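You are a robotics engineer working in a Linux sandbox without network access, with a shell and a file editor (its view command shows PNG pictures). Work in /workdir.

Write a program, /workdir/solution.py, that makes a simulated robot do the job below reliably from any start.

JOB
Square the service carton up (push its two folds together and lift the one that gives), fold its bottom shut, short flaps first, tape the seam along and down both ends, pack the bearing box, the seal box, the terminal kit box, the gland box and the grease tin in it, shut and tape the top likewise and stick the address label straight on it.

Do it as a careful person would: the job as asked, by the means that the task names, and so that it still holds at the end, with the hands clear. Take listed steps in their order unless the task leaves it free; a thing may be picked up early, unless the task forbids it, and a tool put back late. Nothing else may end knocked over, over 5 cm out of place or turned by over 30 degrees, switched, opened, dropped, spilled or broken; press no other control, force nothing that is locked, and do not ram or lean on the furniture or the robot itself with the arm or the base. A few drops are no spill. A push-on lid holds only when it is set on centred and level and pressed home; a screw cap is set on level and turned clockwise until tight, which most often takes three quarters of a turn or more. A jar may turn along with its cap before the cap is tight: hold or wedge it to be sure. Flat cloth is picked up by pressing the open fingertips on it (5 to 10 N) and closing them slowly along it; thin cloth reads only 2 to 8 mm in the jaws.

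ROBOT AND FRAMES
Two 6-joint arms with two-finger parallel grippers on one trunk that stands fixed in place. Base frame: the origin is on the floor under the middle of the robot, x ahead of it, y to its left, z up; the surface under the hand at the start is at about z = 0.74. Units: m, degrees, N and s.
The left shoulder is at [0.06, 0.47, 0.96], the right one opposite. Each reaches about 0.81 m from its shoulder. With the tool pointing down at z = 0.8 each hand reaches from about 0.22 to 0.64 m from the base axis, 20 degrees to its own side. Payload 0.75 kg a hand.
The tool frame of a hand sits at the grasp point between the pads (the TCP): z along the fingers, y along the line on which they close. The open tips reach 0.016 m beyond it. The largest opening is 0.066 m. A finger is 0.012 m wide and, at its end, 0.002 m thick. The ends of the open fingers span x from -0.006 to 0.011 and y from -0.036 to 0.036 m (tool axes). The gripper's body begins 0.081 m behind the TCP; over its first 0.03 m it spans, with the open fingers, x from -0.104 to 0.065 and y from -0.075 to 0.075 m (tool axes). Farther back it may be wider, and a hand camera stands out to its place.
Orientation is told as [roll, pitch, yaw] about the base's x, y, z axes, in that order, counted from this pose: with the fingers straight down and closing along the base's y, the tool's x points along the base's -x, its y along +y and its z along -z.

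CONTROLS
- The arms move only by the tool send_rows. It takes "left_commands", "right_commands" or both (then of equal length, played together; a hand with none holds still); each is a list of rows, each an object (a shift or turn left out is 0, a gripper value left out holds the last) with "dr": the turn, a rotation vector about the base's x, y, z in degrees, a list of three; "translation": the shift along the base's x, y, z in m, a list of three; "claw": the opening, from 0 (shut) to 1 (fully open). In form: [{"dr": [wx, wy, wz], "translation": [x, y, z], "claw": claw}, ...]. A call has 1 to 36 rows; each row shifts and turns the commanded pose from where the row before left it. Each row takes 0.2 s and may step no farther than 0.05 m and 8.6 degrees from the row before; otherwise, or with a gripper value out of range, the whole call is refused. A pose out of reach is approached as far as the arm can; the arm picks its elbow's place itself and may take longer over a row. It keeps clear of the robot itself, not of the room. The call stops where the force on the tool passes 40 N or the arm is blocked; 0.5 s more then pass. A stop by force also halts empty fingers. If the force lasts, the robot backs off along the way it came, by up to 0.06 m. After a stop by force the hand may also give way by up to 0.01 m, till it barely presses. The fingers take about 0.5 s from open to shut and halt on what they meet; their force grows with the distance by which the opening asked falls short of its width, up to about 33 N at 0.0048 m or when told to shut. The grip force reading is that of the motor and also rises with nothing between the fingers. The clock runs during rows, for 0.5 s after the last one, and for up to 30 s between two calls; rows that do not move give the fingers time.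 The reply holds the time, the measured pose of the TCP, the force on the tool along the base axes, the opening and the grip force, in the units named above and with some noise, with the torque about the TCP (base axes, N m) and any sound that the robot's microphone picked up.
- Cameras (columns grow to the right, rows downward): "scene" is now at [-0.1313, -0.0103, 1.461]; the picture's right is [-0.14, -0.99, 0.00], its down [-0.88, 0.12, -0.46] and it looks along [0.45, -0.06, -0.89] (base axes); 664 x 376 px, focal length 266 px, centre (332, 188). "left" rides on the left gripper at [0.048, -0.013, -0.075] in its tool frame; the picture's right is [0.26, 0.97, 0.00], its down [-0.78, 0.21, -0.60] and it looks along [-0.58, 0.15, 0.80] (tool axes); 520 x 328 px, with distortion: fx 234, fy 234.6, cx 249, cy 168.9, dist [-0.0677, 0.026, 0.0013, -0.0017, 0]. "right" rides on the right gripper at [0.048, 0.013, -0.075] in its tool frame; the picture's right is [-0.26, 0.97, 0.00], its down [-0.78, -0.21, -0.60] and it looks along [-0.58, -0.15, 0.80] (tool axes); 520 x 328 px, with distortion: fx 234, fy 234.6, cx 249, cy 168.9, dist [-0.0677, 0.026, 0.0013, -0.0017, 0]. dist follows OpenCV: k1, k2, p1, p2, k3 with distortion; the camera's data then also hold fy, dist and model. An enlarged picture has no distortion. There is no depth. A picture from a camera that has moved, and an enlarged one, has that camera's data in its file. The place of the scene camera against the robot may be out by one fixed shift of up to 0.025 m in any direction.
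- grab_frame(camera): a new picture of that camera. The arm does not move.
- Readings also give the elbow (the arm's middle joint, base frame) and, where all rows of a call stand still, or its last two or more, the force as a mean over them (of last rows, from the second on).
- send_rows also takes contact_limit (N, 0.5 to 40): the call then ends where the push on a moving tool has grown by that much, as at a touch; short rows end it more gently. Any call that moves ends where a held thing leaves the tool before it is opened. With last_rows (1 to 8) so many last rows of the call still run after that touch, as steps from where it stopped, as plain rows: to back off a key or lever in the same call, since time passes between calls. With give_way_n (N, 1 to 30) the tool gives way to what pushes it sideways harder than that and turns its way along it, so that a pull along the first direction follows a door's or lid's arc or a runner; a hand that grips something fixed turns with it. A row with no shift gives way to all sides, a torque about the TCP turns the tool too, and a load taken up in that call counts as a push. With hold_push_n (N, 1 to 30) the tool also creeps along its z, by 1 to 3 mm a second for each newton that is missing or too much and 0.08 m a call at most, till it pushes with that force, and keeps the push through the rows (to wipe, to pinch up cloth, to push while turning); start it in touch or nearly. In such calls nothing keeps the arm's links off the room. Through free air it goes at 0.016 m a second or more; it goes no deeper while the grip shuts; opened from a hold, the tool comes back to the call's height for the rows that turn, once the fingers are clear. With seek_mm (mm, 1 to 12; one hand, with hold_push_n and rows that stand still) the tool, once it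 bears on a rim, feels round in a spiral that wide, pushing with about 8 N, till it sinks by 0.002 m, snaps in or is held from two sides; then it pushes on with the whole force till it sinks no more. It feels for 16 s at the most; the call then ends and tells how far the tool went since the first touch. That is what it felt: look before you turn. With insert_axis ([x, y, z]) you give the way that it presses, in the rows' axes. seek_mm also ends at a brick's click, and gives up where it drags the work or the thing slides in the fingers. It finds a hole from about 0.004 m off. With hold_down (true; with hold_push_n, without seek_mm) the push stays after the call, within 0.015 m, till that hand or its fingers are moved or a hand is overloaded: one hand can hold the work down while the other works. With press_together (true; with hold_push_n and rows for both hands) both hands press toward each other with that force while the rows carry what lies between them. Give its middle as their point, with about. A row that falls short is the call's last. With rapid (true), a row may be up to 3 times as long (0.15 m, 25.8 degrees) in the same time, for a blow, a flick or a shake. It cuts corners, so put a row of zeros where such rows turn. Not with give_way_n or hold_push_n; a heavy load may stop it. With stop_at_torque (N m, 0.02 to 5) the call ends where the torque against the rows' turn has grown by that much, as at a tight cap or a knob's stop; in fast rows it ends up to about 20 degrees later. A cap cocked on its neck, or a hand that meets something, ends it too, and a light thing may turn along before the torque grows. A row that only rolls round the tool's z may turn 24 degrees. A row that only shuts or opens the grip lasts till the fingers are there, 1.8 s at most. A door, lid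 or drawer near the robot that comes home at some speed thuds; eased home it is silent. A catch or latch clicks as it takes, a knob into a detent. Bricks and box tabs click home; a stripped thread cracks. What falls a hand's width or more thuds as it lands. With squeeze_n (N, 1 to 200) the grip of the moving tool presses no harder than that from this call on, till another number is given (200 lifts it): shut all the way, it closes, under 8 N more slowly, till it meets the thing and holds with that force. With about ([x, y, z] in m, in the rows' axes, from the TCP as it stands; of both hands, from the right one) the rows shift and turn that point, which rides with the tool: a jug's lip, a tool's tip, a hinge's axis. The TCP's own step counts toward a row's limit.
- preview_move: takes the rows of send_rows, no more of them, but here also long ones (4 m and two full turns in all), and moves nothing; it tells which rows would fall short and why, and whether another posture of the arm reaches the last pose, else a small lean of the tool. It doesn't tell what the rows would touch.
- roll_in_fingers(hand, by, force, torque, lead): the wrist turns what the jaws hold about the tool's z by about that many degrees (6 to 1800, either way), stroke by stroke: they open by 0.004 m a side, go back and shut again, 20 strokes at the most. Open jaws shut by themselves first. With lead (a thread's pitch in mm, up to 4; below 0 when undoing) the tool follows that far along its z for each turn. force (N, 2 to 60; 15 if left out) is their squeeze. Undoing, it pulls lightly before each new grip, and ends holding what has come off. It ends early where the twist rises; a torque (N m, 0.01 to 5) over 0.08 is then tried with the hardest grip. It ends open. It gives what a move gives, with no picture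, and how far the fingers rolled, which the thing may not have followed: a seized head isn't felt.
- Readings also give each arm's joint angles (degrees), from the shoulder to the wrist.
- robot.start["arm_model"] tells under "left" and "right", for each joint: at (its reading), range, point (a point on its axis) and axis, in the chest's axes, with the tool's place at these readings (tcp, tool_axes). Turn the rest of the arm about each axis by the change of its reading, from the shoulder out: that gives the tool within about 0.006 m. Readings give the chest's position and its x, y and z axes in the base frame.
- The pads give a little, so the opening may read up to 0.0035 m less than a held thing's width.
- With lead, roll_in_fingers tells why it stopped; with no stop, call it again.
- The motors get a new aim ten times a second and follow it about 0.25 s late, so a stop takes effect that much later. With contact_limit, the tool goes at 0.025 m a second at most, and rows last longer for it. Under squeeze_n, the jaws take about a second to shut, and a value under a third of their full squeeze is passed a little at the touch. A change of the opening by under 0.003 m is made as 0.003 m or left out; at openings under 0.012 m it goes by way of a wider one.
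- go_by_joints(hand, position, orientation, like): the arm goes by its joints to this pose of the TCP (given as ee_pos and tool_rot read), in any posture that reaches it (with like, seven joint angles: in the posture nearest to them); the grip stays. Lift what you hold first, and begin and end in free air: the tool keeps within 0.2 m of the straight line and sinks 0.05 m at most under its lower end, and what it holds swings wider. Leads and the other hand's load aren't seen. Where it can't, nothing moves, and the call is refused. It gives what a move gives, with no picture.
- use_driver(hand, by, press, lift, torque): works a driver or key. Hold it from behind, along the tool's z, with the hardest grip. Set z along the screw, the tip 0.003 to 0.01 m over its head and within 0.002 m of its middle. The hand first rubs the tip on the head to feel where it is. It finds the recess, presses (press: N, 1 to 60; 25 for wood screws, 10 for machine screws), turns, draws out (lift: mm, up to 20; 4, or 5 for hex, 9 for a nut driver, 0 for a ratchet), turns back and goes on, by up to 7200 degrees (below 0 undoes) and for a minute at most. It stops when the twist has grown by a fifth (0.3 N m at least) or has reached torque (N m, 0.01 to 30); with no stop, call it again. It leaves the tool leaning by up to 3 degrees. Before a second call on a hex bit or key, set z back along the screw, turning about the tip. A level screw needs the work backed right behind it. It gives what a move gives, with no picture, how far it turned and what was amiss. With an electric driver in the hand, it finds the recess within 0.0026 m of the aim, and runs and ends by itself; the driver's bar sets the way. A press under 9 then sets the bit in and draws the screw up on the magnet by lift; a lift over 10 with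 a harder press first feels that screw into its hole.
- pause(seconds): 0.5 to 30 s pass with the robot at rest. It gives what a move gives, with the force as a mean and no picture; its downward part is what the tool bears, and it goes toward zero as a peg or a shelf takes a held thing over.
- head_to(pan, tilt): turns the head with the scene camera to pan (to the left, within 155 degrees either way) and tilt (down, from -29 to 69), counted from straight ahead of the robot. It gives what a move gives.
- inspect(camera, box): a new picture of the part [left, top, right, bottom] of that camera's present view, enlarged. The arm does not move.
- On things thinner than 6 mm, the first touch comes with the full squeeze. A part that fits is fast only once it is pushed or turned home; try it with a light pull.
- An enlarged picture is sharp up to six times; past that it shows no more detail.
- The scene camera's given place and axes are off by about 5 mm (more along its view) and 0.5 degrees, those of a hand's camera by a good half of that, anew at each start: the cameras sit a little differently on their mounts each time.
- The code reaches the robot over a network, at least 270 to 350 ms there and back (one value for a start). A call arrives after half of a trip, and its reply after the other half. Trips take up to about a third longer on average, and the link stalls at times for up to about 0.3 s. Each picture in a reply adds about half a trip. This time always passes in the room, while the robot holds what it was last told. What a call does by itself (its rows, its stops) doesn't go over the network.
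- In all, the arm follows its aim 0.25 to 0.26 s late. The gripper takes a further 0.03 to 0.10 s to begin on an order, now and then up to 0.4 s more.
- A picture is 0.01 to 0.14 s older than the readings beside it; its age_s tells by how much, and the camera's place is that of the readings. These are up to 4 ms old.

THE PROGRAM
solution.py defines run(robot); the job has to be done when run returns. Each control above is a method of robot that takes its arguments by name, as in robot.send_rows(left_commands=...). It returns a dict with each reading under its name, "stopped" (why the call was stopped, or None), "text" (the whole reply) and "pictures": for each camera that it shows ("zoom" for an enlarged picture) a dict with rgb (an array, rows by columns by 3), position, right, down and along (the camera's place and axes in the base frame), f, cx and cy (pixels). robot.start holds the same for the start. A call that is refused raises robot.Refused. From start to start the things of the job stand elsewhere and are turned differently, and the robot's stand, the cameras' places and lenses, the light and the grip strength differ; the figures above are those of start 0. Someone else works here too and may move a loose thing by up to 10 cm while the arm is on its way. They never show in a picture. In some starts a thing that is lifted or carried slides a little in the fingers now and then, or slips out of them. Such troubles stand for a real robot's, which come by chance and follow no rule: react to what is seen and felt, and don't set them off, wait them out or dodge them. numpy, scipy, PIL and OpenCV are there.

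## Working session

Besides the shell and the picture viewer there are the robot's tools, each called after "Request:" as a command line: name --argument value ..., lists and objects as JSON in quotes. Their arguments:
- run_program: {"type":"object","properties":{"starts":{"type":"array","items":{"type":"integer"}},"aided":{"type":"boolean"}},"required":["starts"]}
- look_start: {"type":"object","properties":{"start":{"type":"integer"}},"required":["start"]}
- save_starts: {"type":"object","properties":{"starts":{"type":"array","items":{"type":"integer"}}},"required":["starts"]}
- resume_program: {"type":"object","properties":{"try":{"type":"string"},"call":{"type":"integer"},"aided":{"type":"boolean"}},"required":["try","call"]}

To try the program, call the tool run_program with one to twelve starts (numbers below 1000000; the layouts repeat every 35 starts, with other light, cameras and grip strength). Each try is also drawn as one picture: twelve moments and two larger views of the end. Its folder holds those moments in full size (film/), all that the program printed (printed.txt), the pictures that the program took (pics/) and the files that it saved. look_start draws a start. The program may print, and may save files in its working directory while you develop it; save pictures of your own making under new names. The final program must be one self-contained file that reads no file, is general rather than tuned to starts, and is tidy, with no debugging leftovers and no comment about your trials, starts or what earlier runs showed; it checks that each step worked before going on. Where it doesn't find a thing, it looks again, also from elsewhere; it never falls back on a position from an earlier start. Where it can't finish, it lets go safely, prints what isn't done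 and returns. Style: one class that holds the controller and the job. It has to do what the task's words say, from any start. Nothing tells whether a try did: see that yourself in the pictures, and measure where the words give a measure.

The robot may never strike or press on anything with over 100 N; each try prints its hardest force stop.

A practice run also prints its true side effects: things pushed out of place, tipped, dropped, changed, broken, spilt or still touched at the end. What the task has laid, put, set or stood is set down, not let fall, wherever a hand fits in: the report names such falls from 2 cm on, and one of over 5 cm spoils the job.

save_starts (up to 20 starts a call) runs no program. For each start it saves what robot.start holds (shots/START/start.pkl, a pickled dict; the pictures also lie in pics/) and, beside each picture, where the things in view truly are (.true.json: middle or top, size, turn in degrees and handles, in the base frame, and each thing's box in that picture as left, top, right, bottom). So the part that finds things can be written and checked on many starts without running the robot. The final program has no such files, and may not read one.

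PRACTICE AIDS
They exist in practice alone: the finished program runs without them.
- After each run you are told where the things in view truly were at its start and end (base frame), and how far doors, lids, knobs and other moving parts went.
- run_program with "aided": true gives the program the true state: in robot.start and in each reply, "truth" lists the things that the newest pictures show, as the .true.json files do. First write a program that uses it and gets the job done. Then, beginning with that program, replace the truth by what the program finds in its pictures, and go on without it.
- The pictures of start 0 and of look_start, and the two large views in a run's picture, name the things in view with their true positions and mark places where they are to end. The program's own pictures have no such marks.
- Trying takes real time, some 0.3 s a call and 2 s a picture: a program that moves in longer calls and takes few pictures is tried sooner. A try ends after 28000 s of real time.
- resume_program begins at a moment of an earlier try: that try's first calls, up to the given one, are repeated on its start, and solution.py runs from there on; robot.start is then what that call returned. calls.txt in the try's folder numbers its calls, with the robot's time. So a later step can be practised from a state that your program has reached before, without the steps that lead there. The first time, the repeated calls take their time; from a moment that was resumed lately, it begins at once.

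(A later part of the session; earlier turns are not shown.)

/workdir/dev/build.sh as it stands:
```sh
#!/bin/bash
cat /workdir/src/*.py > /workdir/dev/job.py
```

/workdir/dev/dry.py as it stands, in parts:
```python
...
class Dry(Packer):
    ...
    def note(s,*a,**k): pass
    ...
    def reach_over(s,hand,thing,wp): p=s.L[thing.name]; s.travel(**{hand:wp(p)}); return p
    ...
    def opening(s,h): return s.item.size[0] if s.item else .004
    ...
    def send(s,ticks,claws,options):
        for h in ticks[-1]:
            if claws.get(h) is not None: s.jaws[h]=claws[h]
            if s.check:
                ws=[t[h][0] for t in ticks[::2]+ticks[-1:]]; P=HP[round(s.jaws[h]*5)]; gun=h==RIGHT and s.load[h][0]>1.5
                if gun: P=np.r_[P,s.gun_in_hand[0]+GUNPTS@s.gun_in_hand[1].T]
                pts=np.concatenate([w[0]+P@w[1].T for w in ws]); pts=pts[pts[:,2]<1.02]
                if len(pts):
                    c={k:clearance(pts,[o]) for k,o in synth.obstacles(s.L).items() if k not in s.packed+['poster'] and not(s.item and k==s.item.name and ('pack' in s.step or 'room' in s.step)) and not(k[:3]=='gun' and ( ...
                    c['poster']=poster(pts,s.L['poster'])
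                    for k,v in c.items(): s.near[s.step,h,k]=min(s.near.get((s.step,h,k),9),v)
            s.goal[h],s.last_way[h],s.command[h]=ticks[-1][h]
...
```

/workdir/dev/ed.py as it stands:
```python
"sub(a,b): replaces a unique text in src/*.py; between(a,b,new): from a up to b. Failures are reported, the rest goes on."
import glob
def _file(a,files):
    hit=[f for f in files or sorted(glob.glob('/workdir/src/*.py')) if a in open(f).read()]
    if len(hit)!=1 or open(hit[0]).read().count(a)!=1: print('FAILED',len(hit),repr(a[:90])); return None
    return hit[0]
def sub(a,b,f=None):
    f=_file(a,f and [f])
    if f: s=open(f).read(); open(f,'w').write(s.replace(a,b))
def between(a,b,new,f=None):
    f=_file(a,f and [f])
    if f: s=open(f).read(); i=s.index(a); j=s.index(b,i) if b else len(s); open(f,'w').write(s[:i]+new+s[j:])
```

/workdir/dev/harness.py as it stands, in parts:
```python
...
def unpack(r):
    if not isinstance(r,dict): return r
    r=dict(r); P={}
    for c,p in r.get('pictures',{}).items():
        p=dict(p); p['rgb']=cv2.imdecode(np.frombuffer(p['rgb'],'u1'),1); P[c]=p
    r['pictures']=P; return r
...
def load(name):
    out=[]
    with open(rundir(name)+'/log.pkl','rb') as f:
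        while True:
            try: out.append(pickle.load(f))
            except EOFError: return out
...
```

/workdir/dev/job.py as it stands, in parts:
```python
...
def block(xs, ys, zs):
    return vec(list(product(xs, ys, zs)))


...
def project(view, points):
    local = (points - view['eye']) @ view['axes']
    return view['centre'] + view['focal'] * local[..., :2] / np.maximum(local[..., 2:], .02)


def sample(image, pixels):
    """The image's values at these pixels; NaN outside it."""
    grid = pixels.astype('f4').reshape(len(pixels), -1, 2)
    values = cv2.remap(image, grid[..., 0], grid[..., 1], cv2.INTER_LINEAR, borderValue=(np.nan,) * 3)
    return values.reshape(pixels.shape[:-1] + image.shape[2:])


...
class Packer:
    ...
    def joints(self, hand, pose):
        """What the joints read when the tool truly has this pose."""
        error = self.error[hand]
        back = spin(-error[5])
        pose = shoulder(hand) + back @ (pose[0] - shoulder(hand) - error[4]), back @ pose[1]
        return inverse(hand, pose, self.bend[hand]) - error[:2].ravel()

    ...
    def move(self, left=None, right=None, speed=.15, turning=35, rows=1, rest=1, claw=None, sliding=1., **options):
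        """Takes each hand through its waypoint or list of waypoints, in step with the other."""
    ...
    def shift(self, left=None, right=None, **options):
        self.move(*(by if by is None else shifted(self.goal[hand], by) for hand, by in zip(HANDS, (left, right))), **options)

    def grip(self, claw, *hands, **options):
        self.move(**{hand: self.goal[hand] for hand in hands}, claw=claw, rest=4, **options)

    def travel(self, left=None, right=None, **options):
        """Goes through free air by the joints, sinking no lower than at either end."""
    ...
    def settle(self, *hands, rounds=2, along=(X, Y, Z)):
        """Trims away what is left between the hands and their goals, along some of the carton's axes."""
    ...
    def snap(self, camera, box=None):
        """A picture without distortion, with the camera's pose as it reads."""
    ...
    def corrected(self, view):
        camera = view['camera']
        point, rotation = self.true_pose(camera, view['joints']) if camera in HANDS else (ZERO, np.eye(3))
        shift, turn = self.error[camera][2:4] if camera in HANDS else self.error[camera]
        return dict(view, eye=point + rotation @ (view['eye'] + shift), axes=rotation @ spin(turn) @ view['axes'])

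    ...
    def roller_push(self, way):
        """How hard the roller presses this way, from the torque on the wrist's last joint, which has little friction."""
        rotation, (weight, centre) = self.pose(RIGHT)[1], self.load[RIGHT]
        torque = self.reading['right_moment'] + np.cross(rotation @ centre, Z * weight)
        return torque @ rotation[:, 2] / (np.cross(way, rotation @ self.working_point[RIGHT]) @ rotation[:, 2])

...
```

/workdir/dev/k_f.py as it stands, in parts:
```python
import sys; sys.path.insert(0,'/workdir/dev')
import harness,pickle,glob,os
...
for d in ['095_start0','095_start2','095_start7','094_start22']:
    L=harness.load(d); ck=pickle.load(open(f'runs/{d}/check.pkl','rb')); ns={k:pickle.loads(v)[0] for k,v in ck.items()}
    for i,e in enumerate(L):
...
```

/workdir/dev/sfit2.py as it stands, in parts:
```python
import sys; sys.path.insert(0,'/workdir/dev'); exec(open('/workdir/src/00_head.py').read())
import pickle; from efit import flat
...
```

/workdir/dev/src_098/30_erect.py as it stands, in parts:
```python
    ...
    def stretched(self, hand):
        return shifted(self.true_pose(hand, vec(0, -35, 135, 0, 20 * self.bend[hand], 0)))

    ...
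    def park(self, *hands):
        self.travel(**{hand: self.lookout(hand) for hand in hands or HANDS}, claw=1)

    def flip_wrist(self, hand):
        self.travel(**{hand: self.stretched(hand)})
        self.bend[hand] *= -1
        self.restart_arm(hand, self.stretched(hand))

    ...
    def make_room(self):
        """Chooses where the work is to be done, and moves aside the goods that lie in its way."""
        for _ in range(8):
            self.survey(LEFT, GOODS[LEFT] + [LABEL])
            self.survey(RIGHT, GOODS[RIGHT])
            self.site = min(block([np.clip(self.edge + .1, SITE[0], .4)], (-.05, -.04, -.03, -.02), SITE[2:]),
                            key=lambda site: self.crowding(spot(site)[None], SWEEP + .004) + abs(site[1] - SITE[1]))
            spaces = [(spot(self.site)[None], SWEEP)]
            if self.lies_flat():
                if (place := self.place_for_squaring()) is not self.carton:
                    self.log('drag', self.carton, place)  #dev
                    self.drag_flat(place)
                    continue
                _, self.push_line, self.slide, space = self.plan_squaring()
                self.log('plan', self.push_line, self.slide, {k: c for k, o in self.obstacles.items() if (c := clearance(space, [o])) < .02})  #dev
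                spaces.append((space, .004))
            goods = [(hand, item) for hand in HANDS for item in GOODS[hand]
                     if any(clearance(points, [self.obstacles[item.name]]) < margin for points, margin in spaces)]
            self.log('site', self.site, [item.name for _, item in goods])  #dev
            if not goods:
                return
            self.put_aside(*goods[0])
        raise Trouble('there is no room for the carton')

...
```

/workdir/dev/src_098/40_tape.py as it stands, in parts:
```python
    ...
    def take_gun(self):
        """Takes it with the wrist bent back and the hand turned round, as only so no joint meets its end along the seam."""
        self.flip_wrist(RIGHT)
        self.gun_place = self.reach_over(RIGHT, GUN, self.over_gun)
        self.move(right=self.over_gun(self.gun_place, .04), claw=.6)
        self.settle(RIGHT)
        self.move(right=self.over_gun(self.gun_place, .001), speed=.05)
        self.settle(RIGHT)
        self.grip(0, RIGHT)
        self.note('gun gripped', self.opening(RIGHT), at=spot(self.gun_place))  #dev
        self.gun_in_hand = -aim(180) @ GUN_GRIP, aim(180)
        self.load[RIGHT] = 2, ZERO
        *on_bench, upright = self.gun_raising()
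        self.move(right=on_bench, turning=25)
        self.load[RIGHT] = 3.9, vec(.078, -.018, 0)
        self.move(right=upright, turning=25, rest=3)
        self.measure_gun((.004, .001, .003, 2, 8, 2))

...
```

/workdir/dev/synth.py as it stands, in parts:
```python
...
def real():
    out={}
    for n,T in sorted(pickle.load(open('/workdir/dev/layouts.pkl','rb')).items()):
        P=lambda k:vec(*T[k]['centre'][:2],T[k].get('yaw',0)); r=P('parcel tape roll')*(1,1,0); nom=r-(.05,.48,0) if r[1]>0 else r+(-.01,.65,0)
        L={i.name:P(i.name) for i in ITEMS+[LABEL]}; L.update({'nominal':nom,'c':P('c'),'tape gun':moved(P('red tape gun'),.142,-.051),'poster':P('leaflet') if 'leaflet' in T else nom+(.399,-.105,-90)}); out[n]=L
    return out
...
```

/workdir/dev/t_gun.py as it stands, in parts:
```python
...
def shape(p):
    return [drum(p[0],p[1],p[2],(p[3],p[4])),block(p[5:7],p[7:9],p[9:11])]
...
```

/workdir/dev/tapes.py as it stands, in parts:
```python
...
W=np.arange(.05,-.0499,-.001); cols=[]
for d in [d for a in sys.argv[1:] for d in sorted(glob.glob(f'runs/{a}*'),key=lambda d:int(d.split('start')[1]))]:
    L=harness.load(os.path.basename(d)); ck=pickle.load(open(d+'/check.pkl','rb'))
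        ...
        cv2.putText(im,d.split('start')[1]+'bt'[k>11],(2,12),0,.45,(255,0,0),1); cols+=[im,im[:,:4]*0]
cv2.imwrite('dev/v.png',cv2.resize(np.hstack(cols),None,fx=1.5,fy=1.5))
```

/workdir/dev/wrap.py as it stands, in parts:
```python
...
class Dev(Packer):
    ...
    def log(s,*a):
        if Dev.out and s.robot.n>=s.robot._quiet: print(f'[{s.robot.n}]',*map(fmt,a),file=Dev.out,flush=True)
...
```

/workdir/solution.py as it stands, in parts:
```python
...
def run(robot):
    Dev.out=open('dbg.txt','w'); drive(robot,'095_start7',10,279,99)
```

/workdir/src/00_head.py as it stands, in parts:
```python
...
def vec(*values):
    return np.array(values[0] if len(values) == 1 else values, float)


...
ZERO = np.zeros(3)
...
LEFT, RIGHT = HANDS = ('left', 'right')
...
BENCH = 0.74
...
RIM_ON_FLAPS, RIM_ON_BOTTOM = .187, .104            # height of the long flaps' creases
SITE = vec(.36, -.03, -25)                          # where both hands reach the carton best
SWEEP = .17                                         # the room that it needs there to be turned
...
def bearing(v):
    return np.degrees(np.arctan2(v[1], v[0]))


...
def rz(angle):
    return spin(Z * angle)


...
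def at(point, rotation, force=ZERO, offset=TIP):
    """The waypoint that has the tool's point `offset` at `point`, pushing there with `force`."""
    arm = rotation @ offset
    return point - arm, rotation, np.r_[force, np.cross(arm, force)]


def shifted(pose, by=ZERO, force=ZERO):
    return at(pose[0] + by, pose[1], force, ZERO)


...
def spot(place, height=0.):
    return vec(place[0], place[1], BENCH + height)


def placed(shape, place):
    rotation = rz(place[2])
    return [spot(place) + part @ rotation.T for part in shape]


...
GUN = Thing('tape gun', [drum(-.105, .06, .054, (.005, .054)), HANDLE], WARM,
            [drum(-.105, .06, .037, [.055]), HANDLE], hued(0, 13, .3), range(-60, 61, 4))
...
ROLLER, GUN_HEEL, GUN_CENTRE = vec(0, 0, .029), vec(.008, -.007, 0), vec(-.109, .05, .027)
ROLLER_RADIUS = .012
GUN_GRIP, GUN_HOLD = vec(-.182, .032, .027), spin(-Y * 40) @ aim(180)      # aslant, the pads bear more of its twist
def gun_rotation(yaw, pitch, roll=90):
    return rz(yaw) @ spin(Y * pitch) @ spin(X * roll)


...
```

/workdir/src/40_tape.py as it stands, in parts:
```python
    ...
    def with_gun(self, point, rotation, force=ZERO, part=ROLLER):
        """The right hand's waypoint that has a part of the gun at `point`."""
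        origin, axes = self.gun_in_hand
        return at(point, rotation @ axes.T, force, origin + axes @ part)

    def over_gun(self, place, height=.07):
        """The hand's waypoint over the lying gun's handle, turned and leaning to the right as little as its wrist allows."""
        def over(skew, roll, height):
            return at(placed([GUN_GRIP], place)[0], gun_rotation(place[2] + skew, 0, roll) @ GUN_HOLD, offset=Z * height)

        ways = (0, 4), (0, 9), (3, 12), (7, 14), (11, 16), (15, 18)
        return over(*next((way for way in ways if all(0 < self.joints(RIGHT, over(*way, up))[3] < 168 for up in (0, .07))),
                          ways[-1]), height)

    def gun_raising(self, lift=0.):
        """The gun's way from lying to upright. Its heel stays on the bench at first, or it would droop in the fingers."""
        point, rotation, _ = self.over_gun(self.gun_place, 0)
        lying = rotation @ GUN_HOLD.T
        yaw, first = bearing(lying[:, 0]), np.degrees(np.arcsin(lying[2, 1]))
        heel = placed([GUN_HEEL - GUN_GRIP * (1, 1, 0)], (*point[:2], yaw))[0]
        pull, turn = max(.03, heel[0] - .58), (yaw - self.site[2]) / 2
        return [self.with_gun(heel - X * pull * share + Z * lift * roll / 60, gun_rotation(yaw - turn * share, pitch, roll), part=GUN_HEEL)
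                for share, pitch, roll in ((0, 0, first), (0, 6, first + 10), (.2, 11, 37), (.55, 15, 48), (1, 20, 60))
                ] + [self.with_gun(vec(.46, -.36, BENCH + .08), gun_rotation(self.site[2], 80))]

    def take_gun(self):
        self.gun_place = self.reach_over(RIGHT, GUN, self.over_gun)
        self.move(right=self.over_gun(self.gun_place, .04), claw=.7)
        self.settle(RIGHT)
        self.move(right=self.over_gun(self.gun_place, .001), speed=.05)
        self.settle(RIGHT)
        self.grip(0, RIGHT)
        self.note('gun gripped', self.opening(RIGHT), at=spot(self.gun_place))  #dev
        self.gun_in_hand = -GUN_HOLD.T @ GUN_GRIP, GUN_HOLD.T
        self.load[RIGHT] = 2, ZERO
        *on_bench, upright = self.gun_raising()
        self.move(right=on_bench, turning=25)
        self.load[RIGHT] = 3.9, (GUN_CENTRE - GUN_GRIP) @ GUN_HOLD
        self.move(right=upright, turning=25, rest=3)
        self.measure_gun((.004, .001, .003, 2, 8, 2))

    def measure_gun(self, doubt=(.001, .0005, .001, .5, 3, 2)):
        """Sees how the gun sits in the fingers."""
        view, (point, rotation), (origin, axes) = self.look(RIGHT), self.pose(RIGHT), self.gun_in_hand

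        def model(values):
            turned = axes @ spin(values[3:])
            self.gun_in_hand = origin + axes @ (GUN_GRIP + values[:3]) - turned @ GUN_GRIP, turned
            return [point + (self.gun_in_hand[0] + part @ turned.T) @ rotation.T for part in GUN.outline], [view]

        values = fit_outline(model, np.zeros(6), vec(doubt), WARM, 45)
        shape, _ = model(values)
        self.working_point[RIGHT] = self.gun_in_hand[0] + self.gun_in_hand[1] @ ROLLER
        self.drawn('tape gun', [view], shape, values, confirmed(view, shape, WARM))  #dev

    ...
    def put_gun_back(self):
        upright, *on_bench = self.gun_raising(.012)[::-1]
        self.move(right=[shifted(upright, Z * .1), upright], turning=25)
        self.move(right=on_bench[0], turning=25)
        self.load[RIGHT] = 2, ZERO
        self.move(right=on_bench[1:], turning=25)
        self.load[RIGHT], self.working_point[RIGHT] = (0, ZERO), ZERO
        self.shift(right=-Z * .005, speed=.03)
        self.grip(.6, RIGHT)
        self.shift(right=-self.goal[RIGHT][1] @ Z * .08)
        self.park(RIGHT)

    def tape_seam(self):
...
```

```bash
cd /workdir; PYTHONPATH=dev python - <<'E'
from ed import *
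between("    def over_gun(","    def measure_gun(",'''    def over_gun(self, place, height=.07):
        """The hand's waypoint over the lying gun's handle, leaning to the right as little as its wrist allows."""
        def over(roll, height):
            return at(placed([GUN_GRIP], place)[0], gun_rotation(place[2], 0, roll) @ GUN_HOLD, offset=Z * height)

        return over(next((roll for roll in (4, 8, 12, 15) if all(-168 < self.joints(RIGHT, over(roll, up))[5] < 0 for up in (0, .07))),
                         18), height)

    def gun_raising(self, lift=0.):
        """The gun's way from lying to upright. Its heel stays on the bench at first, or it would droop in the fingers."""
        heel, yaw = placed([GUN_HEEL], self.gun_place)[0], self.gun_place[2]
        pull, turn = max(.03, heel[0] - .58), (yaw - self.site[2]) / 2
        first = np.degrees(np.arcsin((self.over_gun(self.gun_place)[1] @ GUN_HOLD.T)[2, 1]))
        return [self.with_gun(heel - X * pull * share + Z * lift * roll / 60, gun_rotation(yaw - turn * share, pitch, roll), part=GUN_HEEL)
                for share, pitch, roll in ((0, 0, first), (0, 6, first + 12), (.2, 11, 37), (.55, 15, 48), (1, 20, 60))
                ] + [self.with_gun(vec(.48, -.38, BENCH + .08), gun_rotation(-40, 75))]

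    def take_gun(self):
        """The wrist has to be bent back for taking it and forward for taping, or a joint would meet its end."""
        self.flip_wrist(RIGHT)
        self.gun_place = self.reach_over(RIGHT, GUN, self.over_gun)
        self.move(right=self.over_gun(self.gun_place, .04), claw=.7)
        self.settle(RIGHT)
        self.move(right=self.over_gun(self.gun_place, .001), speed=.05)
        self.settle(RIGHT)
        self.grip(0, RIGHT)
        self.note('gun gripped', self.opening(RIGHT), at=spot(self.gun_place))  #dev
        self.gun_in_hand = -GUN_HOLD.T @ GUN_GRIP, GUN_HOLD.T
        self.load[RIGHT] = 2, ZERO
        *on_bench, upright = self.gun_raising()
        self.move(right=on_bench, turning=25)
        self.load[RIGHT] = 3.9, (GUN_CENTRE - GUN_GRIP) @ GUN_HOLD
        self.move(right=upright, turning=25)
        self.flip_wrist(RIGHT)
        self.travel(right=self.with_gun(vec(.42, -.28, BENCH + .16), gun_rotation(self.carton[2], 90)), rest=3)
        self.measure_gun((.004, .001, .003, 2, 8, 2))

''',f='src/40_tape.py')
sub("        self.move(right=[shifted(upright, Z * .1), upright], turning=25)\n","        self.flip_wrist(RIGHT)\n        self.travel(right=upright)\n",f='src/40_tape.py')
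sub("        self.shift(right=-self.goal[RIGHT][1] @ Z * .08)\n        self.park(RIGHT)\n","        self.shift(right=-self.goal[RIGHT][1] @ Z * .08)\n        self.flip_wrist(RIGHT)\n",f='src/40_tape.py')
sub("vec(0, -35, 135, 0, 20 * self.bend[hand], 0)","vec(0, -27, 140, 0, 12 * self.bend[hand], 0)",f='src/30_erect.py')
sub("SITE = vec(.36, -.03, -25) ","SITE = vec(.35, -.04, -29) ",f='src/00_head.py')
sub("np.clip(self.edge + .1, SITE[0], .4)], (-.05, -.04, -.03, -.02)","max(self.edge + .075, SITE[0])], (-.05, -.04, -.03, -.02)",f='src/30_erect.py')
sub("            if s.check:\n","            if s.check and h==RIGHT and 'gun' in s.step:\n                for t in ticks: s.near[s.step,h,'bench']=min(s.near.get((s.step,h,'bench'),9),(t[h][0][0]+HP[1]@t[h][0][1].T)[:,2].min()-BENCH-.005)\n            if s.check:\n",f='dev/dry.py')
E
OMP_NUM_THREADS=1 python dev/dry.py -c -q 2>&1 | cut -c1-220 | tail -30
```

```text
2  | make_room: aside grease tin [ 0.361 -0.211]->[ 0.3  -0.26] ; FAIL put_gun_back right out of reach [ 0.439 -0.327  0.79 ] 0.286 [ 24.  20. 135.  32. -14. 179.] [1269, 501]
3  | drag [  0.383  -0.044 -78.   ] by [ -0.03    0.025 -12.   ] ; FAIL put_gun_back right out of reach [ 0.434 -0.433  0.78 ] 0.255 [ 11.  20. 141.  29. -22. 179.] [1269, 501]
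square_up               left   stretch 0.565 (10) margin 10 q2 (10)
square_up               right  stretch 0.571 (22) margin 21 q-5 (12)
fold_long_flaps         left   stretch 0.557 (5) margin 28 q-2 (5)
tape_seam               right  stretch 0.555 (22) margin 23 q-2 (22)
tape_seam               left   stretch 0.558 (5) margin 27 q-5 (22)
put_gun_back            right  stretch 0.418 (22) margin 5 q-6 (3)
open_front_flap         right  stretch 0.557 (16) margin 19 q-2 (5)
pack_bearings           left   stretch 0.569 (5) margin 12 q-5 (10)
pack_seals              left   stretch 0.561 (5) margin 14 q-2 (5)
pack_terminals          left   stretch 0.565 (10) margin 11 q-2 (7)
pack_glands             left   stretch 0.567 (5) margin 9 q-5 (1)
close_front_flap        right  stretch 0.562 (22) margin 25 q5 (22)
fold_long_flapsT        right  stretch 0.440 (10) margin 4 q-5 (22)
tape_seamT              right  stretch 0.549 (22) margin 16 q-2 (22)
tape_seamT              left   stretch 0.539 (5) margin 12 q-5 (0)
NEAR tape_seamT right platform 9 [(2, 0), (2, 1), (2, 4), (2, 7), (2, 10)]
NEAR pack_glands left feeder 1 [(3, 10)]
NEAR take_gun right platform 1 [(-2, 23)]
NEAR take_gunT right platform 1 [(-2, 23)]
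```

```bash
cd /workdir; PYTHONPATH=dev python - <<'E'
from ed import *
between("    def over_gun(","    def take_gun(",'''    def gun_as_gripped(self, place):
        """The lying gun's yaw and roll once the jaws have shut: they come as little askew as the wrist allows."""
        def last_joint(yaw, roll, height):
            return self.joints(RIGHT, at(placed([GUN_GRIP], place)[0], gun_rotation(yaw, 0, roll) @ GUN_HOLD, offset=Z * height))[5]

        ways = vec((0, 4), (0, 9), (3, 12), (7, 14), (11, 16), (15, 18), (20, 20)) + (place[2], 0)
        return next((way for way in ways if all(-164 < last_joint(*way, height) < 0 for height in (0, .08))), ways[-1])

    def over_gun(self, place, height=.07):
        yaw, roll = self.gun_as_gripped(place)
        return at(placed([GUN_GRIP], place)[0], gun_rotation(yaw, 0, roll) @ GUN_HOLD, offset=Z * height)

    def gun_raising(self, lift=0.):
        """The gun's way from lying to upright. Its heel stays on the bench at first, or it would droop in the fingers."""
        yaw, first = self.gun_as_gripped(self.gun_place)
        heel = placed([GUN_GRIP], self.gun_place)[0] + rz(yaw) @ (GUN_HEEL - GUN_GRIP)
        pull, turn = max(.03, heel[0] - .6), (yaw + 20) / 2
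        return [self.with_gun(heel - X * pull * share + Z * lift * roll / 60, gun_rotation(yaw - turn * share, pitch, roll), part=GUN_HEEL)
                for share, pitch, roll in ((0, 0, first), (0, 6, first + 12), (.2, 11, 39), (.55, 15, 49), (1, 20, 60))
                ] + [self.with_gun(vec(.48, -.38, BENCH + .08), gun_rotation(-40, 75))]

''',f='src/40_tape.py')
E
OMP_NUM_THREADS=1 python dev/dry.py -c -q 2>&1 | cut -c1-220 | grep "FAIL\|gun\|tape"; cat > dev/k3.py <<'E'
from dry import *
for n,L in synth.real().items():
    s=Dry(L); g=L['tape gun']; print(n,g,s.gun_as_gripped(g)-(g[2],0),s.joints(RIGHT,s.over_gun(g,0)) if s.bend.update(right=-1) is None else 0,s.gun_as_gripped(g)-(g[2],0))
E
cd dev; python k3.py
```

```text
2  | make_room: aside grease tin [ 0.361 -0.211]->[ 0.3  -0.26] ; FAIL put_gun_back right out of reach [ 0.439 -0.327  0.79 ] 0.286 [ 24.  20. 135.  32. -14. 179.] [1273, 501]
3  | drag [  0.383  -0.044 -78.   ] by [ -0.03    0.025 -12.   ] ; FAIL put_gun_back right out of reach [ 0.434 -0.433  0.78 ] 0.255 [ 11.  20. 141.  29. -22. 179.] [1273, 501]
tape_seam               right  stretch 0.555 (22) margin 23 q-2 (22)
tape_seam               left   stretch 0.558 (5) margin 27 q-5 (22)
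put_gun_back            right  stretch 0.451 (5) margin 5 q-6 (3)
tape_seamT              right  stretch 0.549 (22) margin 16 q-2 (22)
tape_seamT              left   stretch 0.539 (5) margin 12 q-5 (0)
NEAR tape_seamT right platform 9 [(2, 0), (2, 1), (2, 4), (2, 7), (2, 10)]
NEAR put_gun_back right roll r 1 [(-3, 22)]
NEAR put_gun_backT right roll r 1 [(-3, 22)]
NEAR take_gun right platform 1 [(-2, 23)]
NEAR take_gunT right platform 1 [(-2, 23)]
0 [ 0.612 -0.438  5.   ] [20. 20.] [   2.967   23.683  143.445  -17.449  -28.387 -160.294] [0. 9.]
1 [ 0.623 -0.388 26.   ] [20. 20.] [  -7.162   25.543  136.339  -58.174  -27.806 -149.609] [0. 4.]
2 [ 0.616 -0.361 -3.   ] [0. 4.] [  22.588   26.086  137.348    3.902  -25.446 -160.462] [ 7. 14.]
3 [  0.601  -0.506 -15.   ] [0. 4.] [   5.498   24.336  143.359   -3.491  -29.7   -157.688] [ 7. 14.]
4 [ 0.562 -0.396 24.   ] [20. 20.] [ -11.723   22.559  147.907  -55.871  -34.814 -154.053] [0. 9.]
5 [ 0.672 -0.441 23.   ] [20. 20.] [ -12.968   29.422  125.694  -73.841  -25.982 -134.992] [0. 4.]
7 [ 0.62  -0.438  3.   ] [20. 20.] [   5.324   24.199  141.632  -11.96   -26.875 -161.709] [0. 9.]
10 [ 0.64  -0.508 10.   ] [20. 20.] [ -14.614   25.724  135.803  -47.382  -25.456 -152.6  ] [0. 4.]
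12 [ 0.607 -0.364 28.   ] [20. 20.] [  -4.621   24.668  139.003  -54.715  -28.662 -152.948] [0. 4.]
14 [ 0.663 -0.512 10.   ] [20. 20.] [ -14.248   27.489  130.818  -52.298  -23.28  -146.828] [0. 4.]
16 [ 0.663 -0.512 10.   ] [20. 20.] [ -14.248   27.489  130.818  -52.298  -23.28  -146.828] [0. 4.]
21 [ 0.613 -0.412 10.   ] [20. 20.] [   2.905   23.89   142.705  -24.724  -28.304 -157.63 ] [0. 9.]
22 [ 0.659 -0.251 34.   ] [20. 20.] [  10.845   30.311  123.424  -60.188  -20.361 -137.259] [0. 4.]
23 [ 0.563 -0.412 10.   ] [20. 20.] [   3.646   21.646  152.701  -19.145  -35.456 -163.326] [0. 9.]
```

```bash
cd /workdir; PYTHONPATH=dev python - <<'E'
from ed import *
between("    def gun_as_gripped(","    def take_gun(",'''    def over_gun(self, place, height=.07):
        """The hand's waypoint over the lying gun's handle, as little askew as its wrist allows."""
        def over(skew, roll, height):
            return at(placed([GUN_GRIP], place)[0] + Z * height * .6, gun_rotation(place[2] + skew, 0, roll) @ GUN_HOLD,
                      offset=Z * height / 2)

        ways = (0, 4), (0, 9), (3, 12), (7, 14), (11, 16), (15, 18), (20, 20)
        return over(*next((way for way in ways if all(-164 < self.joints(RIGHT, over(*way, up))[5] < 0 for up in (0, .07))),
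                          ways[-1]), height)

    def gun_raising(self, lift=0.):
        """The gun's way from lying to upright. Its heel stays on the bench at first, or it would droop in the fingers."""
        point, rotation, _ = self.over_gun(self.gun_place, 0)
        yaw, first = bearing(rotation[:, 2] * np.sin(np.radians(GUN_LEAN)) + rotation[:, 0] * np.cos(np.radians(GUN_LEAN))), np.degrees(np.arcsin(-rotation[2, 1]))
        heel = point + rz(yaw) @ (GUN_HEEL - GUN_GRIP)
        pull, turn = max(.03, heel[0] - .6), (yaw + 20) / 2
        return [self.with_gun(heel - X * pull * share + Z * lift * roll / 60, gun_rotation(yaw - turn * share, pitch, roll), part=GUN_HEEL)
                for share, pitch, roll in ((0, 0, first), (0, 6, first + 12), (.2, 11, 39), (.55, 15, 49), (1, 20, 60))
                ] + [self.with_gun(vec(.48, -.38, BENCH + .08), gun_rotation(-40, 75))]

''',f='src/40_tape.py')
sub("        yaw, first = bearing(rotation[:, 2] * np.sin(np.radians(GUN_LEAN)) + rotation[:, 0] * np.cos(np.radians(GUN_LEAN))), np.degrees(np.arcsin(-rotation[2, 1]))\n",
"        yaw, _, first = Rotation.from_matrix(rotation @ GUN_HOLD.T).as_euler('ZYX', degrees=True)\n",f='src/40_tape.py')
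sub("        upright, *on_bench = self.gun_raising(.012)[::-1]\n        self.flip_wrist(RIGHT)\n","        self.flip_wrist(RIGHT)\n        upright, *on_bench = self.gun_raising(.012)[::-1]\n",f='src/40_tape.py')
sub("        self.shift(right=-self.goal[RIGHT][1] @ Z * .08)\n        self.flip_wrist(RIGHT)\n","        self.move(right=self.over_gun(self.gun_place))\n        self.flip_wrist(RIGHT)\n",f='src/40_tape.py')
E
OMP_NUM_THREADS=1 python dev/dry.py -c -q 2>&1 | cut -c1-220 | grep "FAIL\|gun\|tape"; python dev/go.py 095_start7 9 -l 11
```

```text
tape_seam               right  stretch 0.555 (22) margin 23 q-2 (22)
tape_seam               left   stretch 0.558 (5) margin 27 q-5 (22)
tape_seamT              right  stretch 0.549 (22) margin 16 q-2 (22)
tape_seamT              left   stretch 0.539 (5) margin 12 q-5 (0)
NEAR tape_seamT right platform 11 [(2, 0), (2, 1), (2, 2), (2, 3), (2, 4)]
(263, 'send_rows', 'send_rows')
resume 095_start7 263
```

Request:
resume_program --try "095_start7" --call 263 --aided true

```text
start 7: the program ran to its end; ended at 785 s after 132 calls; force stops 0; side effects: none; picture: runs/099_start7/film.png
truly, at the start (base frame, m): service carton middle [0.382, -0.019, 0.742], turned -77.0 degrees; bearing box middle [0.423, 0.303, 0.757], turned 73.0 degrees; service carton inside top [0.338, -0.029, 0.828], turned -77.0 degrees; seal box middle [0.326, 0.26, 0.752], turned 171.0 degrees; terminal kit box middle [0.567, 0.087, 0.758], turned 3.0 degrees; gland box middle [0.33, 0.166, 0.756], turned 176.0 degrees; grease tin middle [0.308, -0.379, 0.758], turned -93.0 degrees; address label middle [0.512, 0.317, 0.815], turned -92.0 degrees; service carton back bottom flap middle [0.329, -0.206, 0.752], turned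 to 0.0 degrees (shut 90.0, open 0.0); service carton back wall middle [0.42, -0.184, 0.752], turned to 178.0 degrees (shut 90.0, open 0.0); service carton front bottom flap middle [0.29, -0.04, 0.742], turned to 0.0 degrees (shut 90.0, open 0.0); service carton left bottom flap middle [0.286, -0.005, 0.749], turned to 0.0 degrees (shut 90.0, open 0.0); service carton left wall middle [0.374, 0.015, 0.749], turned to 2.0 degrees (shut 90.0, open 0.0); service carton back top flap middle [0.512, -0.163, 0.752], turned to 0.0 degrees (shut 90.0, open 0.0); service carton front top flap middle [0.473, 0.002, 0.742], turned to 0.0 degrees (shut 90.0, open 0.0); service carton left top flap middle [0.461, 0.036, 0.749], turned to 0.0 degrees (shut 90.0, open 0.0)
truly, at the end (base frame, m): service carton middle [0.331, -0.105, 0.876], turned -25.0 degrees; bearing box middle [0.423, 0.303, 0.757], turned 73.0 degrees; service carton inside top [0.368, -0.026, 0.921], turned -25.0 degrees; seal box middle [0.326, 0.26, 0.752], turned 171.0 degrees; terminal kit box middle [0.567, 0.087, 0.758], turned 3.0 degrees; gland box middle [0.328, 0.181, 0.756], turned 180.0 degrees; grease tin middle [0.308, -0.379, 0.758], turned -93.0 degrees; address label middle [0.512, 0.317, 0.815], turned -92.0 degrees; red tape gun middle [0.48, -0.399, 0.769], turned 3.0 degrees; parcel tape roll middle [0.45, -0.665, 0.764], turned -90.0 degrees; service carton left bottom flap middle [0.298, 0.005, 0.921], turned to 92.3 degrees (shut 90.0, open 0.0); service carton back bottom flap middle [0.391, 0.011, 0.927], turned to 90.3 degrees (shut 90.0, open 0.0); service carton left wall middle [0.26, 0.024, 0.876], turned to 88.0 degrees (shut 90.0, open 0.0); service carton back wall middle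 [0.409, 0.05, 0.876], turned to 92.0 degrees (shut 90.0, open 0.0); service carton front bottom flap middle [0.349, -0.065, 0.927], turned to 90.1 degrees (shut 90.0, open 0.0); service carton right bottom flap middle [0.442, -0.059, 0.922], turned to 91.9 degrees (shut 90.0, open 0.0)
truly, parts that move: service carton back bottom flap turns from 90 (shut) to 0 (open) degrees: 0 at the start, 0 to 90.3 on the way, 90.3 at the end; service carton back wall turns from 90 (shut) to 0 (open) degrees: 178 at the start, 45 to 178 on the way, 92 at the end; service carton front bottom flap turns from 90 (shut) to 0 (open) degrees: 0 at the start, -0.4 to 90.3 on the way, 90.1 at the end; service carton left bottom flap turns from 90 (shut) to 0 (open) degrees: 0 at the start, -40.1 to 151.7 on the way, 92.3 at the end; service carton left wall turns from 90 (shut) to 0 (open) degrees: 2 at the start, 2 to 135 on the way, 88 at the end; service carton back top flap turns from 90 (shut) to 0 (open) degrees: 0 at the start, -3.8 to 3.8 on the way, 1.7 at the end; service carton front top flap turns from 90 (shut) to 0 (open) degrees: 0 at the start, -0.7 to 5.5 on the way, 0.3 at the end; service carton left top flap turns from 90 (shut) to 0 (open) degrees: 0 at the start, 0 to 0 on the way, 0 at the end
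END 12
```

```bash
cd /workdir; cut -c1-175 runs/099_start7/dbg.txt | sed 's/\[368m -26m -25\] //'; python dev/tapes.py 099
```

```text
[263] STEP 9 take_gun t 546.9
[267] tape gun [618m -438m 2.5] 666m 968m | [476m -395m 769m 3 0]
[270] tape gun [622m -437m 2.5] 890m | [476m -395m 769m 3 0]
[276] gun gripped 24m | lag 1 -4 2; -1 2 -0; | [366m -30m 921m -25 90] bb=90 bt=1 fb=90 lb=92 rb=92 rw=88
[282] tape gun [-0m -1m -1m -1143m -1.5 -685m] 648m | [462m -305m 1044m -133 89]
[282] STEP 10 tape_seam t 595.8
[285] tape gun [0m 0m 0m 109m -178m -5m] 505m | [574m -128m 1001m 152 90]
[289] edge mine [141m -2m -51m] p105 true [144m -5m -51m] p105 [366m -30m -25] lag [1m 2m 1m] F21 op21.9
[292] roll 0 3.4 mine [130m -2m -50m] p106 true [140m -2m -54m] p103 [366m -30m -25] lag [6m 2m -0m] F7 op21.9
[295] roll 2m 3.3 mine [127m -2m -48m] p106 true [137m -1m -54m] p103 [366m -30m -25] lag [7m 2m -2m] F14 op22.1
[298] roll 4m 3.2 mine [125m -0m -49m] p106 true [137m -0m -55m] p102 [366m -30m -25] lag [7m 0m -1m] F14 op22.3
[301] roll 7m 3.6 mine [123m -0m -39m] p104 true [139m 1m -45m] p99 [366m -30m -25] lag [6m 0m 1m] F18 op22.3
[304] roll 8m 4.6 mine [122m -1m -21m] p102 true [139m 1m -28m] p96 [366m -30m -25] lag [6m 1m -2m] F7 op22.5
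[307] roll 7m 3.4 mine [121m 1m -7m] p99 true [139m 1m -14m] p94 [366m -30m -25] lag [8m -1m -3m] F8 op22.5
[308] heard rip
[310] roll 9m 3.3 mine [120m 1m 1m] p98 true [138m 0m -3m] p92 [366m -30m -25] lag [7m -1m -1m] F22 op22.5
[313] roll 9m 2.4 mine [115m 1m 12m] p98 true [134m 1m 7m] p93 [366m -30m -25] lag [11m -1m -4m] F17 op22.5
[315] tape gun [1m 0m -0m 492m 643m 539m] 544m | [528m -106m 1082m 136 92]
[318] edge mine [108m -1m 19m] p97 true [111m -1m 19m] p97 [366m -30m -25] lag [0m 1m 1m] F19 op21.9
[319] heard rip
[321] roll 0 6.6 mine [111m 1m 13m] p97 true [112m -3m 14m] p97 [366m -30m -25] lag [-3m -1m 1m] F11 op21.9
[322] heard rip
[324] roll 0 6.2 mine [90m -1m 13m] p96 true [90m -3m 14m] p97 [366m -30m -25] lag [-5m 1m 1m] F9 op21.9
[325] heard rip
[326] roll 0 5.9 mine [65m -0m 12m] p96 true [66m -1m 14m] p97 [366m -30m -25] lag [-3m 0m 2m] F17 op21.9
[327] heard rip
[328] roll 0 6.1 mine [45m 0m 12m] p96 true [47m -2m 13m] p96 [366m -30m -25] lag [-5m -0m 2m] F15 op21.9
[332] side | lag -4 1 -5; -3 2 1; | [367m -29m 921m -25 90] bb=90 bt=1 fb=90 lb=92 rb=92 rw=88
[333] tape gun [-0m 0m -0m 117m -817m -997m] 527m | [466m -79m 1075m 156 90]
[334] heard rip, rip
[335] roll 0 7.5 mine [13m -0m 13m] p85 true [14m 1m 15m] p85 [367m -29m -25] lag [-3m 0m 1m] F9 op21.9
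[336] heard rip
[337] roll 0 6.9 mine [-19m 0m 12m] p69 true [-13m 0m 12m] p68 [367m -28m -25] lag [-1m -0m 2m] F7 op21.9
[338] heard rip, rip
[340] roll 0 4.9 mine [-50m -1m 10m] p55 true [-44m -1m 13m] p53 [367m -28m -25] lag [0m 1m 4m] F10 op21.9
[341] heard rip
[342] roll 0 5.7 mine [-82m 1m 8m] p42 true [-76m 2m 12m] p40 [367m -28m -25] lag [2m -1m 6m] F9 op21.9
[343] heard rip
[344] roll 0 4.7 mine [-104m 0m 7m] p35 true [-96m 1m 14m] p32 [367m -28m -25] lag [4m -0m 7m] F6 op21.9
[345] heard rip
[347] roll 0 4.3 mine [-120m 1m 6m] p28 true [-113m 2m 14m] p26 [367m -28m -25] lag [4m -1m 8m] F15 op21.9
[349] tape gun [0m 0m 0m 42m 210m 1279m] 191m | [133m 87m 1010m -27 91]
[353] edge mine [-142m -1m -15m] p17 true [-139m 1m -12m] p16 [367m -28m -25] lag [-1m 1m 1m] F20 op21.9
[354] heard rip
[356] roll 0 4.3 mine [-131m -2m -11m] p17 true [-135m -0m -17m] p19 [367m -28m -25] lag [-5m 2m -3m] F13 op22.1
[359] roll -0m 3.8 mine [-131m -1m -11m] p17 true [-132m 1m -16m] p19 [367m -28m -25] lag [-5m 1m -3m] F9 op22.1
[362] roll 1m 4.4 mine [-131m -1m -14m] p17 true [-132m 1m -19m] p19 [367m -28m -25] lag [-4m 1m -0m] F11 op22.1
[363] heard rip
[364] roll 0m 3 mine [-131m -0m -23m] p18 true [-131m 2m -27m] p20 [367m -28m -25] lag [-5m 0m -1m] F18 op22.1
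[365] heard rip
[367] roll 3m 3.3 mine [-130m -1m -37m] p20 true [-133m 0m -43m] p23 [367m -28m -25] lag [-3m 1m 3m] F12 op22.1
[369] roll 5m 3.6 mine [-129m -0m -43m] p22 true [-131m 2m -49m] p25 [367m -28m -25] lag [-2m 0m -1m] F22 op22.3
[372] roll 3m 2.5 mine [-124m 0m -42m] p32 true [-134m 1m -52m] p37 [367m -28m -25] lag [-8m -0m 0m] F20 op22.5
[374] roll 3m 2.2 mine [-120m 0m -42m] p42 true [-132m 1m -50m] p47 [367m -28m -25] lag [-13m -0m -0m] F19 op23.0
[375] heard snap
[376] roll 3m 2.4 mine [-122m -1m -42m] p52 true [-138m 2m -47m] p57 [367m -28m -25] lag [-11m 1m 0m] F17 op23.0
[378] roll 3m 2.2 mine [-123m 1m -42m] p59 true [-139m 2m -46m] p65 [367m -28m -25] lag [-10m -1m -0m] F17 op23.0
[380] away mine [-163m 1m -39m] p54 true [-181m 6m -45m] p61 [367m -28m -25] lag [-3m -1m 1m] F13 op23.0
[384] taped | lag 1 -2 1; -3 -2 1; | [368m -26m 921m -25 90] bb=90 bt=2 fb=90 lb=92 rb=92 rw=88
[384] STEP 11 put_gun_back t 747.8
[395] END t 784.5
```

```bash
cd /workdir; for r in 095_start0 095_start2; do echo $r; awk '/STEP (10|26) /{p=1;c=0} p&&/roll|edge|heard/{ if($2=="heard") printf "RIP%s ", (NF>3?"x2":""); else if($2=="edge"){printf "| "} else {match($0,/true \[[^]]*\]/); t=substr($0,RSTART+6,RLENGTH-7); split(t,a," "); if (a[1]+0>125||a[1]+0<-125) printf "(%s h%s) ",$4,a[3]; else printf ". "} } /STEP (11|27) /{p=0; print ""}' runs/$r/dbg.txt; done
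```

```text
095_start0
| (4.5 h-57m) (3.2 h-58m) (4.5 h-57m) (4.8 h-47m) (4.2 h-31m) (3.2 h-18m) RIP (4.4 h-2m) RIP (1.8 h10m) | . RIP . RIP . RIP . RIP . RIP . RIP . RIPx2 . RIP . RIP . | RIP (4.1 h-16m) (3.8 h-18m) (3.2 h-18m) RIP (3.8 h-28m) RIP (4.1 h-39m) (3.2 h-53m) (2.9 h-51m) RIP (2.5 h-49m) (2.8 h-47m) (3 h-46m) 
| RIP (4.3 h-56m) (3.7 h-58m) (4.5 h-59m) RIPx2 (4.5 h-50m) RIP (4.7 h-32m) (4.1 h-17m) RIP (3.7 h-5m) (2.3 h6m) RIP | . RIP . RIP . RIP . RIP . RIP . RIPx2 . RIP . RIP . RIP . | (2.8 h-16m) RIP (3.2 h-18m) (3.2 h-19m) RIP (3.8 h-31m) RIP (3.9 h-43m) RIPx2 (3.9 h-54m) (3.5 h-53m) RIP (2.3 h-51m) (2.5 h-48m) (2.8 h-47m) 
095_start2
| (4.1 h-52m) (2.9 h-52m) (3.9 h-53m) (3.7 h-43m) RIP (4.3 h-27m) RIP (4 h-14m) (3.7 h1m) RIP . | . RIP . RIP . RIP . RIPx2 . RIP . RIPx2 . RIP . RIP . RIP . | (3.9 h-14m) RIP (4.1 h-16m) (4.2 h-16m) RIP (3.2 h-26m) (4.3 h-36m) RIP (4.1 h-46m) (3.4 h-46m) (3.4 h-42m) RIP (3.2 h-42m) (4 h-43m) 
| RIP (4.4 h-50m) (3.5 h-49m) (4 h-48m) (4.6 h-43m) RIP (3.8 h-27m) RIP (4.7 h-10m) . . | RIP . RIP . RIP . RIP . RIP . RIP . RIPx2 . RIP . RIP . RIP . | (2.8 h-14m) RIP (3.6 h-14m) (3.5 h-15m) RIP (3.9 h-27m) (3.3 h-38m) RIP (3.8 h-48m) (3.4 h-47m) RIP (2.7 h-44m) (2.8 h-44m) (3.4 h-43m) 
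```

```bash
cd /workdir; cat > dev/x1.py <<'E'
def _ts(s):
    turn,end=rz(s.carton[2]),.124+ROLLER_RADIUS
    def roller(u,height,pitch,force=ZERO,by=ZERO):
        point=spot(s.carton,s.rim+.002)+turn@(vec(u,0,height)+by)
        return s.with_gun(point,gun_rotation(s.carton[2],pitch),turn@force)
    s.move(right=[roller(.16,-.01,95,by=-Y*.16),roller(end+.02,-.04,102)])
    for h,p in ((-.05,105),(-.028,118)):
        s.trim[RIGHT]=np.zeros(6); s.move(right=roller(end+.012,h,p),speed=.03,rest=2); s.measure_gun()
        for k in (.01,.006):
            s.move(right=roller(end+k,h,p),speed=.03); s.settle(RIGHT); s.log('free',s.roller_push(turn@-X))
        s.heard=''
        for i,d in enumerate(np.arange(0,.036,.003)):
            s.move(right=roller(end,h+.003*(i%2),p,-X*3,-X*d),speed=.03,rows=3,rest=2); s.settle(RIGHT,rounds=1,along=(Y,Z))
            s.roller('ramp',d,s.roller_push(turn@-X),s.reading['right_gripper_force'])
            if 'rip' in s.heard: break
        s.move(right=[roller(end+.02,h,p),roller(end+.02,h,p,by=-Y*.06)],speed=.03); s.roller('away')
    raise SystemExit
Dev.tape_seam=_ts
E
python dev/go.py 099_start7 10 282 -x dev/x1.py
```

```text
resume 099_start7 282
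```

Request:
resume_program --try "099_start7" --call 282 --aided true

```text
start 7: the program ran to its end; ended at 669 s after 50 calls; force stops 0; side effects: sp carton back bottom is still touched; sp carton front bottom is still touched; sp gun is still touched; picture: runs/100_start7/film.png
truly, at the start (base frame, m): service carton middle [0.382, -0.019, 0.742], turned -77.0 degrees; bearing box middle [0.423, 0.303, 0.757], turned 73.0 degrees; service carton inside top [0.338, -0.029, 0.828], turned -77.0 degrees; seal box middle [0.326, 0.26, 0.752], turned 171.0 degrees; terminal kit box middle [0.567, 0.087, 0.758], turned 3.0 degrees; gland box middle [0.33, 0.166, 0.756], turned 176.0 degrees; grease tin middle [0.308, -0.379, 0.758], turned -93.0 degrees; address label middle [0.512, 0.317, 0.815], turned -92.0 degrees; service carton back bottom flap middle [0.329, -0.206, 0.752], turned to 0.0 degrees (shut 90.0, open 0.0); service carton back wall middle [0.42, -0.184, 0.752], turned to 178.0 degrees (shut 90.0, open 0.0); service carton front bottom flap middle [0.29, -0.04, 0.742], turned to 0.0 degrees (shut 90.0, open 0.0); service carton left bottom flap middle [0.286, -0.005, 0.749], turned to 0.0 degrees (shut 90.0, open 0.0); service carton left wall middle [0.374, 0.015, 0.749], turned to 2.0 degrees (shut 90.0, open 0.0); service carton back top flap middle [0.512, -0.163, 0.752], turned to 0.0 degrees (shut 90.0, open 0.0); service carton front top flap middle [0.473, 0.002, 0.742], turned to 0.0 degrees (shut 90.0, open 0.0); service carton left top flap middle [0.461, 0.036, 0.749], turned to 0.0 degrees (shut 90.0, open 0.0)
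truly, at the end (base frame, m): service carton middle [0.33, -0.108, 0.876], turned -25.0 degrees; bearing box middle [0.423, 0.303, 0.757], turned 73.0 degrees; service carton inside top [0.366, -0.03, 0.921], turned -25.0 degrees; seal box middle [0.326, 0.26, 0.752], turned 171.0 degrees; gland box middle [0.328, 0.181, 0.756], turned 180.0 degrees; grease tin middle [0.308, -0.379, 0.758], turned -93.0 degrees; address label middle [0.512, 0.317, 0.815], turned -92.0 degrees; service carton left bottom flap middle [0.297, 0.001, 0.921], turned to 92.4 degrees (shut 90.0, open 0.0); service carton front bottom flap middle [0.348, -0.069, 0.927], turned to 90.3 degrees (shut 90.0, open 0.0); service carton back bottom flap middle [0.39, 0.007, 0.927], turned to 90.3 degrees (shut 90.0, open 0.0); red tape gun middle [0.583, -0.199, 1.001], turned 151.0 degrees; service carton left wall middle [0.259, 0.021, 0.876], turned to 87.9 degrees (shut 90.0, open 0.0); service carton right bottom flap middle [0.441, -0.063, 0.922], turned to 91.9 degrees (shut 90.0, open 0.0); service carton left top flap middle [0.259, 0.021, 0.786], turned to 0.0 degrees (shut 90.0, open 0.0); service carton right wall middle [0.479, -0.082, 0.876], turned to 87.9 degrees (shut 90.0, open 0.0); service carton front top flap middle [0.33, -0.107, 0.783], turned to 1.5 degrees (shut 90.0, open 0.0)
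truly, parts that move: service carton back bottom flap turns from 90 (shut) to 0 (open) degrees: 0 at the start, 0 to 90.3 on the way, 90.3 at the end; service carton back wall turns from 90 (shut) to 0 (open) degrees: 178 at the start, 92.1 to 178 on the way, 92.1 at the end; service carton front bottom flap turns from 90 (shut) to 0 (open) degrees: 0 at the start, 0 to 90.3 on the way, 90.3 at the end; service carton left bottom flap turns from 90 (shut) to 0 (open) degrees: 0 at the start, 0 to 92.4 on the way, 92.4 at the end; service carton left wall turns from 90 (shut) to 0 (open) degrees: 2 at the start, 2 to 87.9 on the way, 87.9 at the end; service carton back top flap turns from 90 (shut) to 0 (open) degrees: 0 at the start, 0 to 0 on the way, 0 at the end; service carton front top flap turns from 90 (shut) to 0 (open) degrees: 0 at the start, 0 to 3.4 on the way, 1.5 at the end; service carton left top flap turns from 90 (shut) to 0 (open) degrees: 0 at the start, 0 to 0 on the way, 0 at the end
```

```bash
cd /workdir; cut -c1-175 runs/100_start7/dbg.txt | sed 's/\[36.m -..m -25\] //'
```

```text
[282] STEP 10 _ts t 595.8
[285] tape gun [0m 0m 0m 139m 83m 97m] 582m | [579m -132m 1007m 150 91]
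[288] free -747m
[291] free -134m
[294] ramp 0 3.2 22.9 mine [132m -2m -49m] p106 true [139m -1m -51m] p104 lag [4m 2m 1m] F23 op21.9
[297] ramp 3m 2.6 22.8 mine [132m -0m -45m] p105 true [139m -1m -48m] p103 lag [1m 0m 0m] F14 op21.9
[300] ramp 6m 3.9 22.7 mine [131m -1m -47m] p105 true [139m -1m -51m] p103 lag [-1m 1m -1m] F4 op21.9
[303] ramp 9m 3.4 23.1 mine [129m -2m -47m] p105 true [139m -0m -50m] p102 lag [-2m 2m 2m] F12 op21.9
[306] ramp 12m 4.3 22.9 mine [127m -0m -49m] p105 true [140m 1m -54m] p101 lag [-3m 0m 1m] F5 op22.1
[309] ramp 15m 4 23.1 mine [125m -1m -46m] p105 true [139m -1m -51m] p100 lag [-4m 1m 1m] F15 op22.3
[310] heard rip
[312] ramp 18m 4.7 23 mine [124m 0m -46m] p104 true [139m -0m -52m] p99 lag [-6m -0m -2m] F8 op22.3
[314] away mine [156m -56m -48m] p105 true [160m -54m -51m] p103 lag [-0m -4m -0m] F18 op21.9
[316] tape gun [1m 1m -0m 319m 306m 687m] 545m | [600m -143m 1005m 150 91]
[319] free 135m
[321] free -233m
[324] ramp 0 3.3 23.4 mine [134m -1m -26m] p119 true [139m -2m -30m] p117 lag [2m 1m 0m] F7 op21.9
[327] ramp 3m 3.3 22.6 mine [133m -1m -24m] p118 true [139m -1m -26m] p116 lag [-0m 1m 1m] F15 op21.9
[328] heard rip
[330] ramp 6m 3.9 23.4 mine [132m -1m -27m] p118 true [139m -0m -33m] p116 lag [-2m 1m 1m] F10 op21.9
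[332] away mine [156m -57m -25m] p118 true [159m -56m -29m] p117 lag [0m -3m -1m] F23 op21.9
```

```bash
cd /workdir; cat > dev/walls.py <<'E'
"walls.py run...: the bottom pass's far wall, as it faces the robot after the turn-over"
import sys; sys.path.insert(0,'/workdir/dev')
import harness,pickle,glob,os
from job import *
W=np.arange(.06,-.0599,-.001); H=np.arange(.104,-.005,-.001); cols=[]
for d in [d for a in sys.argv[1:] for d in sorted(glob.glob(f'runs/{a}*'),key=lambda d:int(d.split('start')[1]))]:
    L=harness.load(os.path.basename(d)); ck=pickle.load(open(d+'/check.pkl','rb'))
    if 14 not in ck: continue
    n,state,_=pickle.loads(ck[14])
    class R:
        start=state['reading']; Refused=KeyError
        def inspect(_,**k): return harness.unpack(L[i][2])
    s=Packer(R()); s.__dict__.update(state); i=max(j for j in range(n+1) if L[j][0]=='inspect'); v=s.corrected(s.snap('scene',L[i][1]['box']))
    p=placed([block([-.124],W,H)],s.carton)[0].reshape(len(W),len(H),3).transpose(1,0,2)
    im=np.nan_to_num(sample(v['rgb'],project(v,p))); im=np.clip(im*min(2.5,170/max(np.median(im[:50,:,0]),1)),0,255).astype('u1')[:,:,::-1].copy()
    cv2.putText(im,d.split('start')[1],(2,12),0,.45,(255,0,0),1); cols+=[im,im[:,:4]*0]
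cv2.imwrite('dev/v.png',cv2.resize(np.hstack(cols),None,fx=2,fy=2))
E
python dev/walls.py 095; ls runs/095_start0/fit_04*; python - <<'E'
import cv2,numpy as np,glob
a=cv2.imread('dev/v.png'); b=cv2.imread('runs/095_start0/fit_0429_carton.png'); b=cv2.resize(b,(a.shape[1],b.shape[0]*a.shape[1]//b.shape[1])); cv2.imwrite('dev/v.png',np.vstack([a,b]))
E
```

```text
runs/095_start0/fit_0408_carton.png
runs/095_start0/fit_0429_carton.png
runs/095_start0/fit_0435_tape.png
runs/095_start0/fit_0462_carton.png
```

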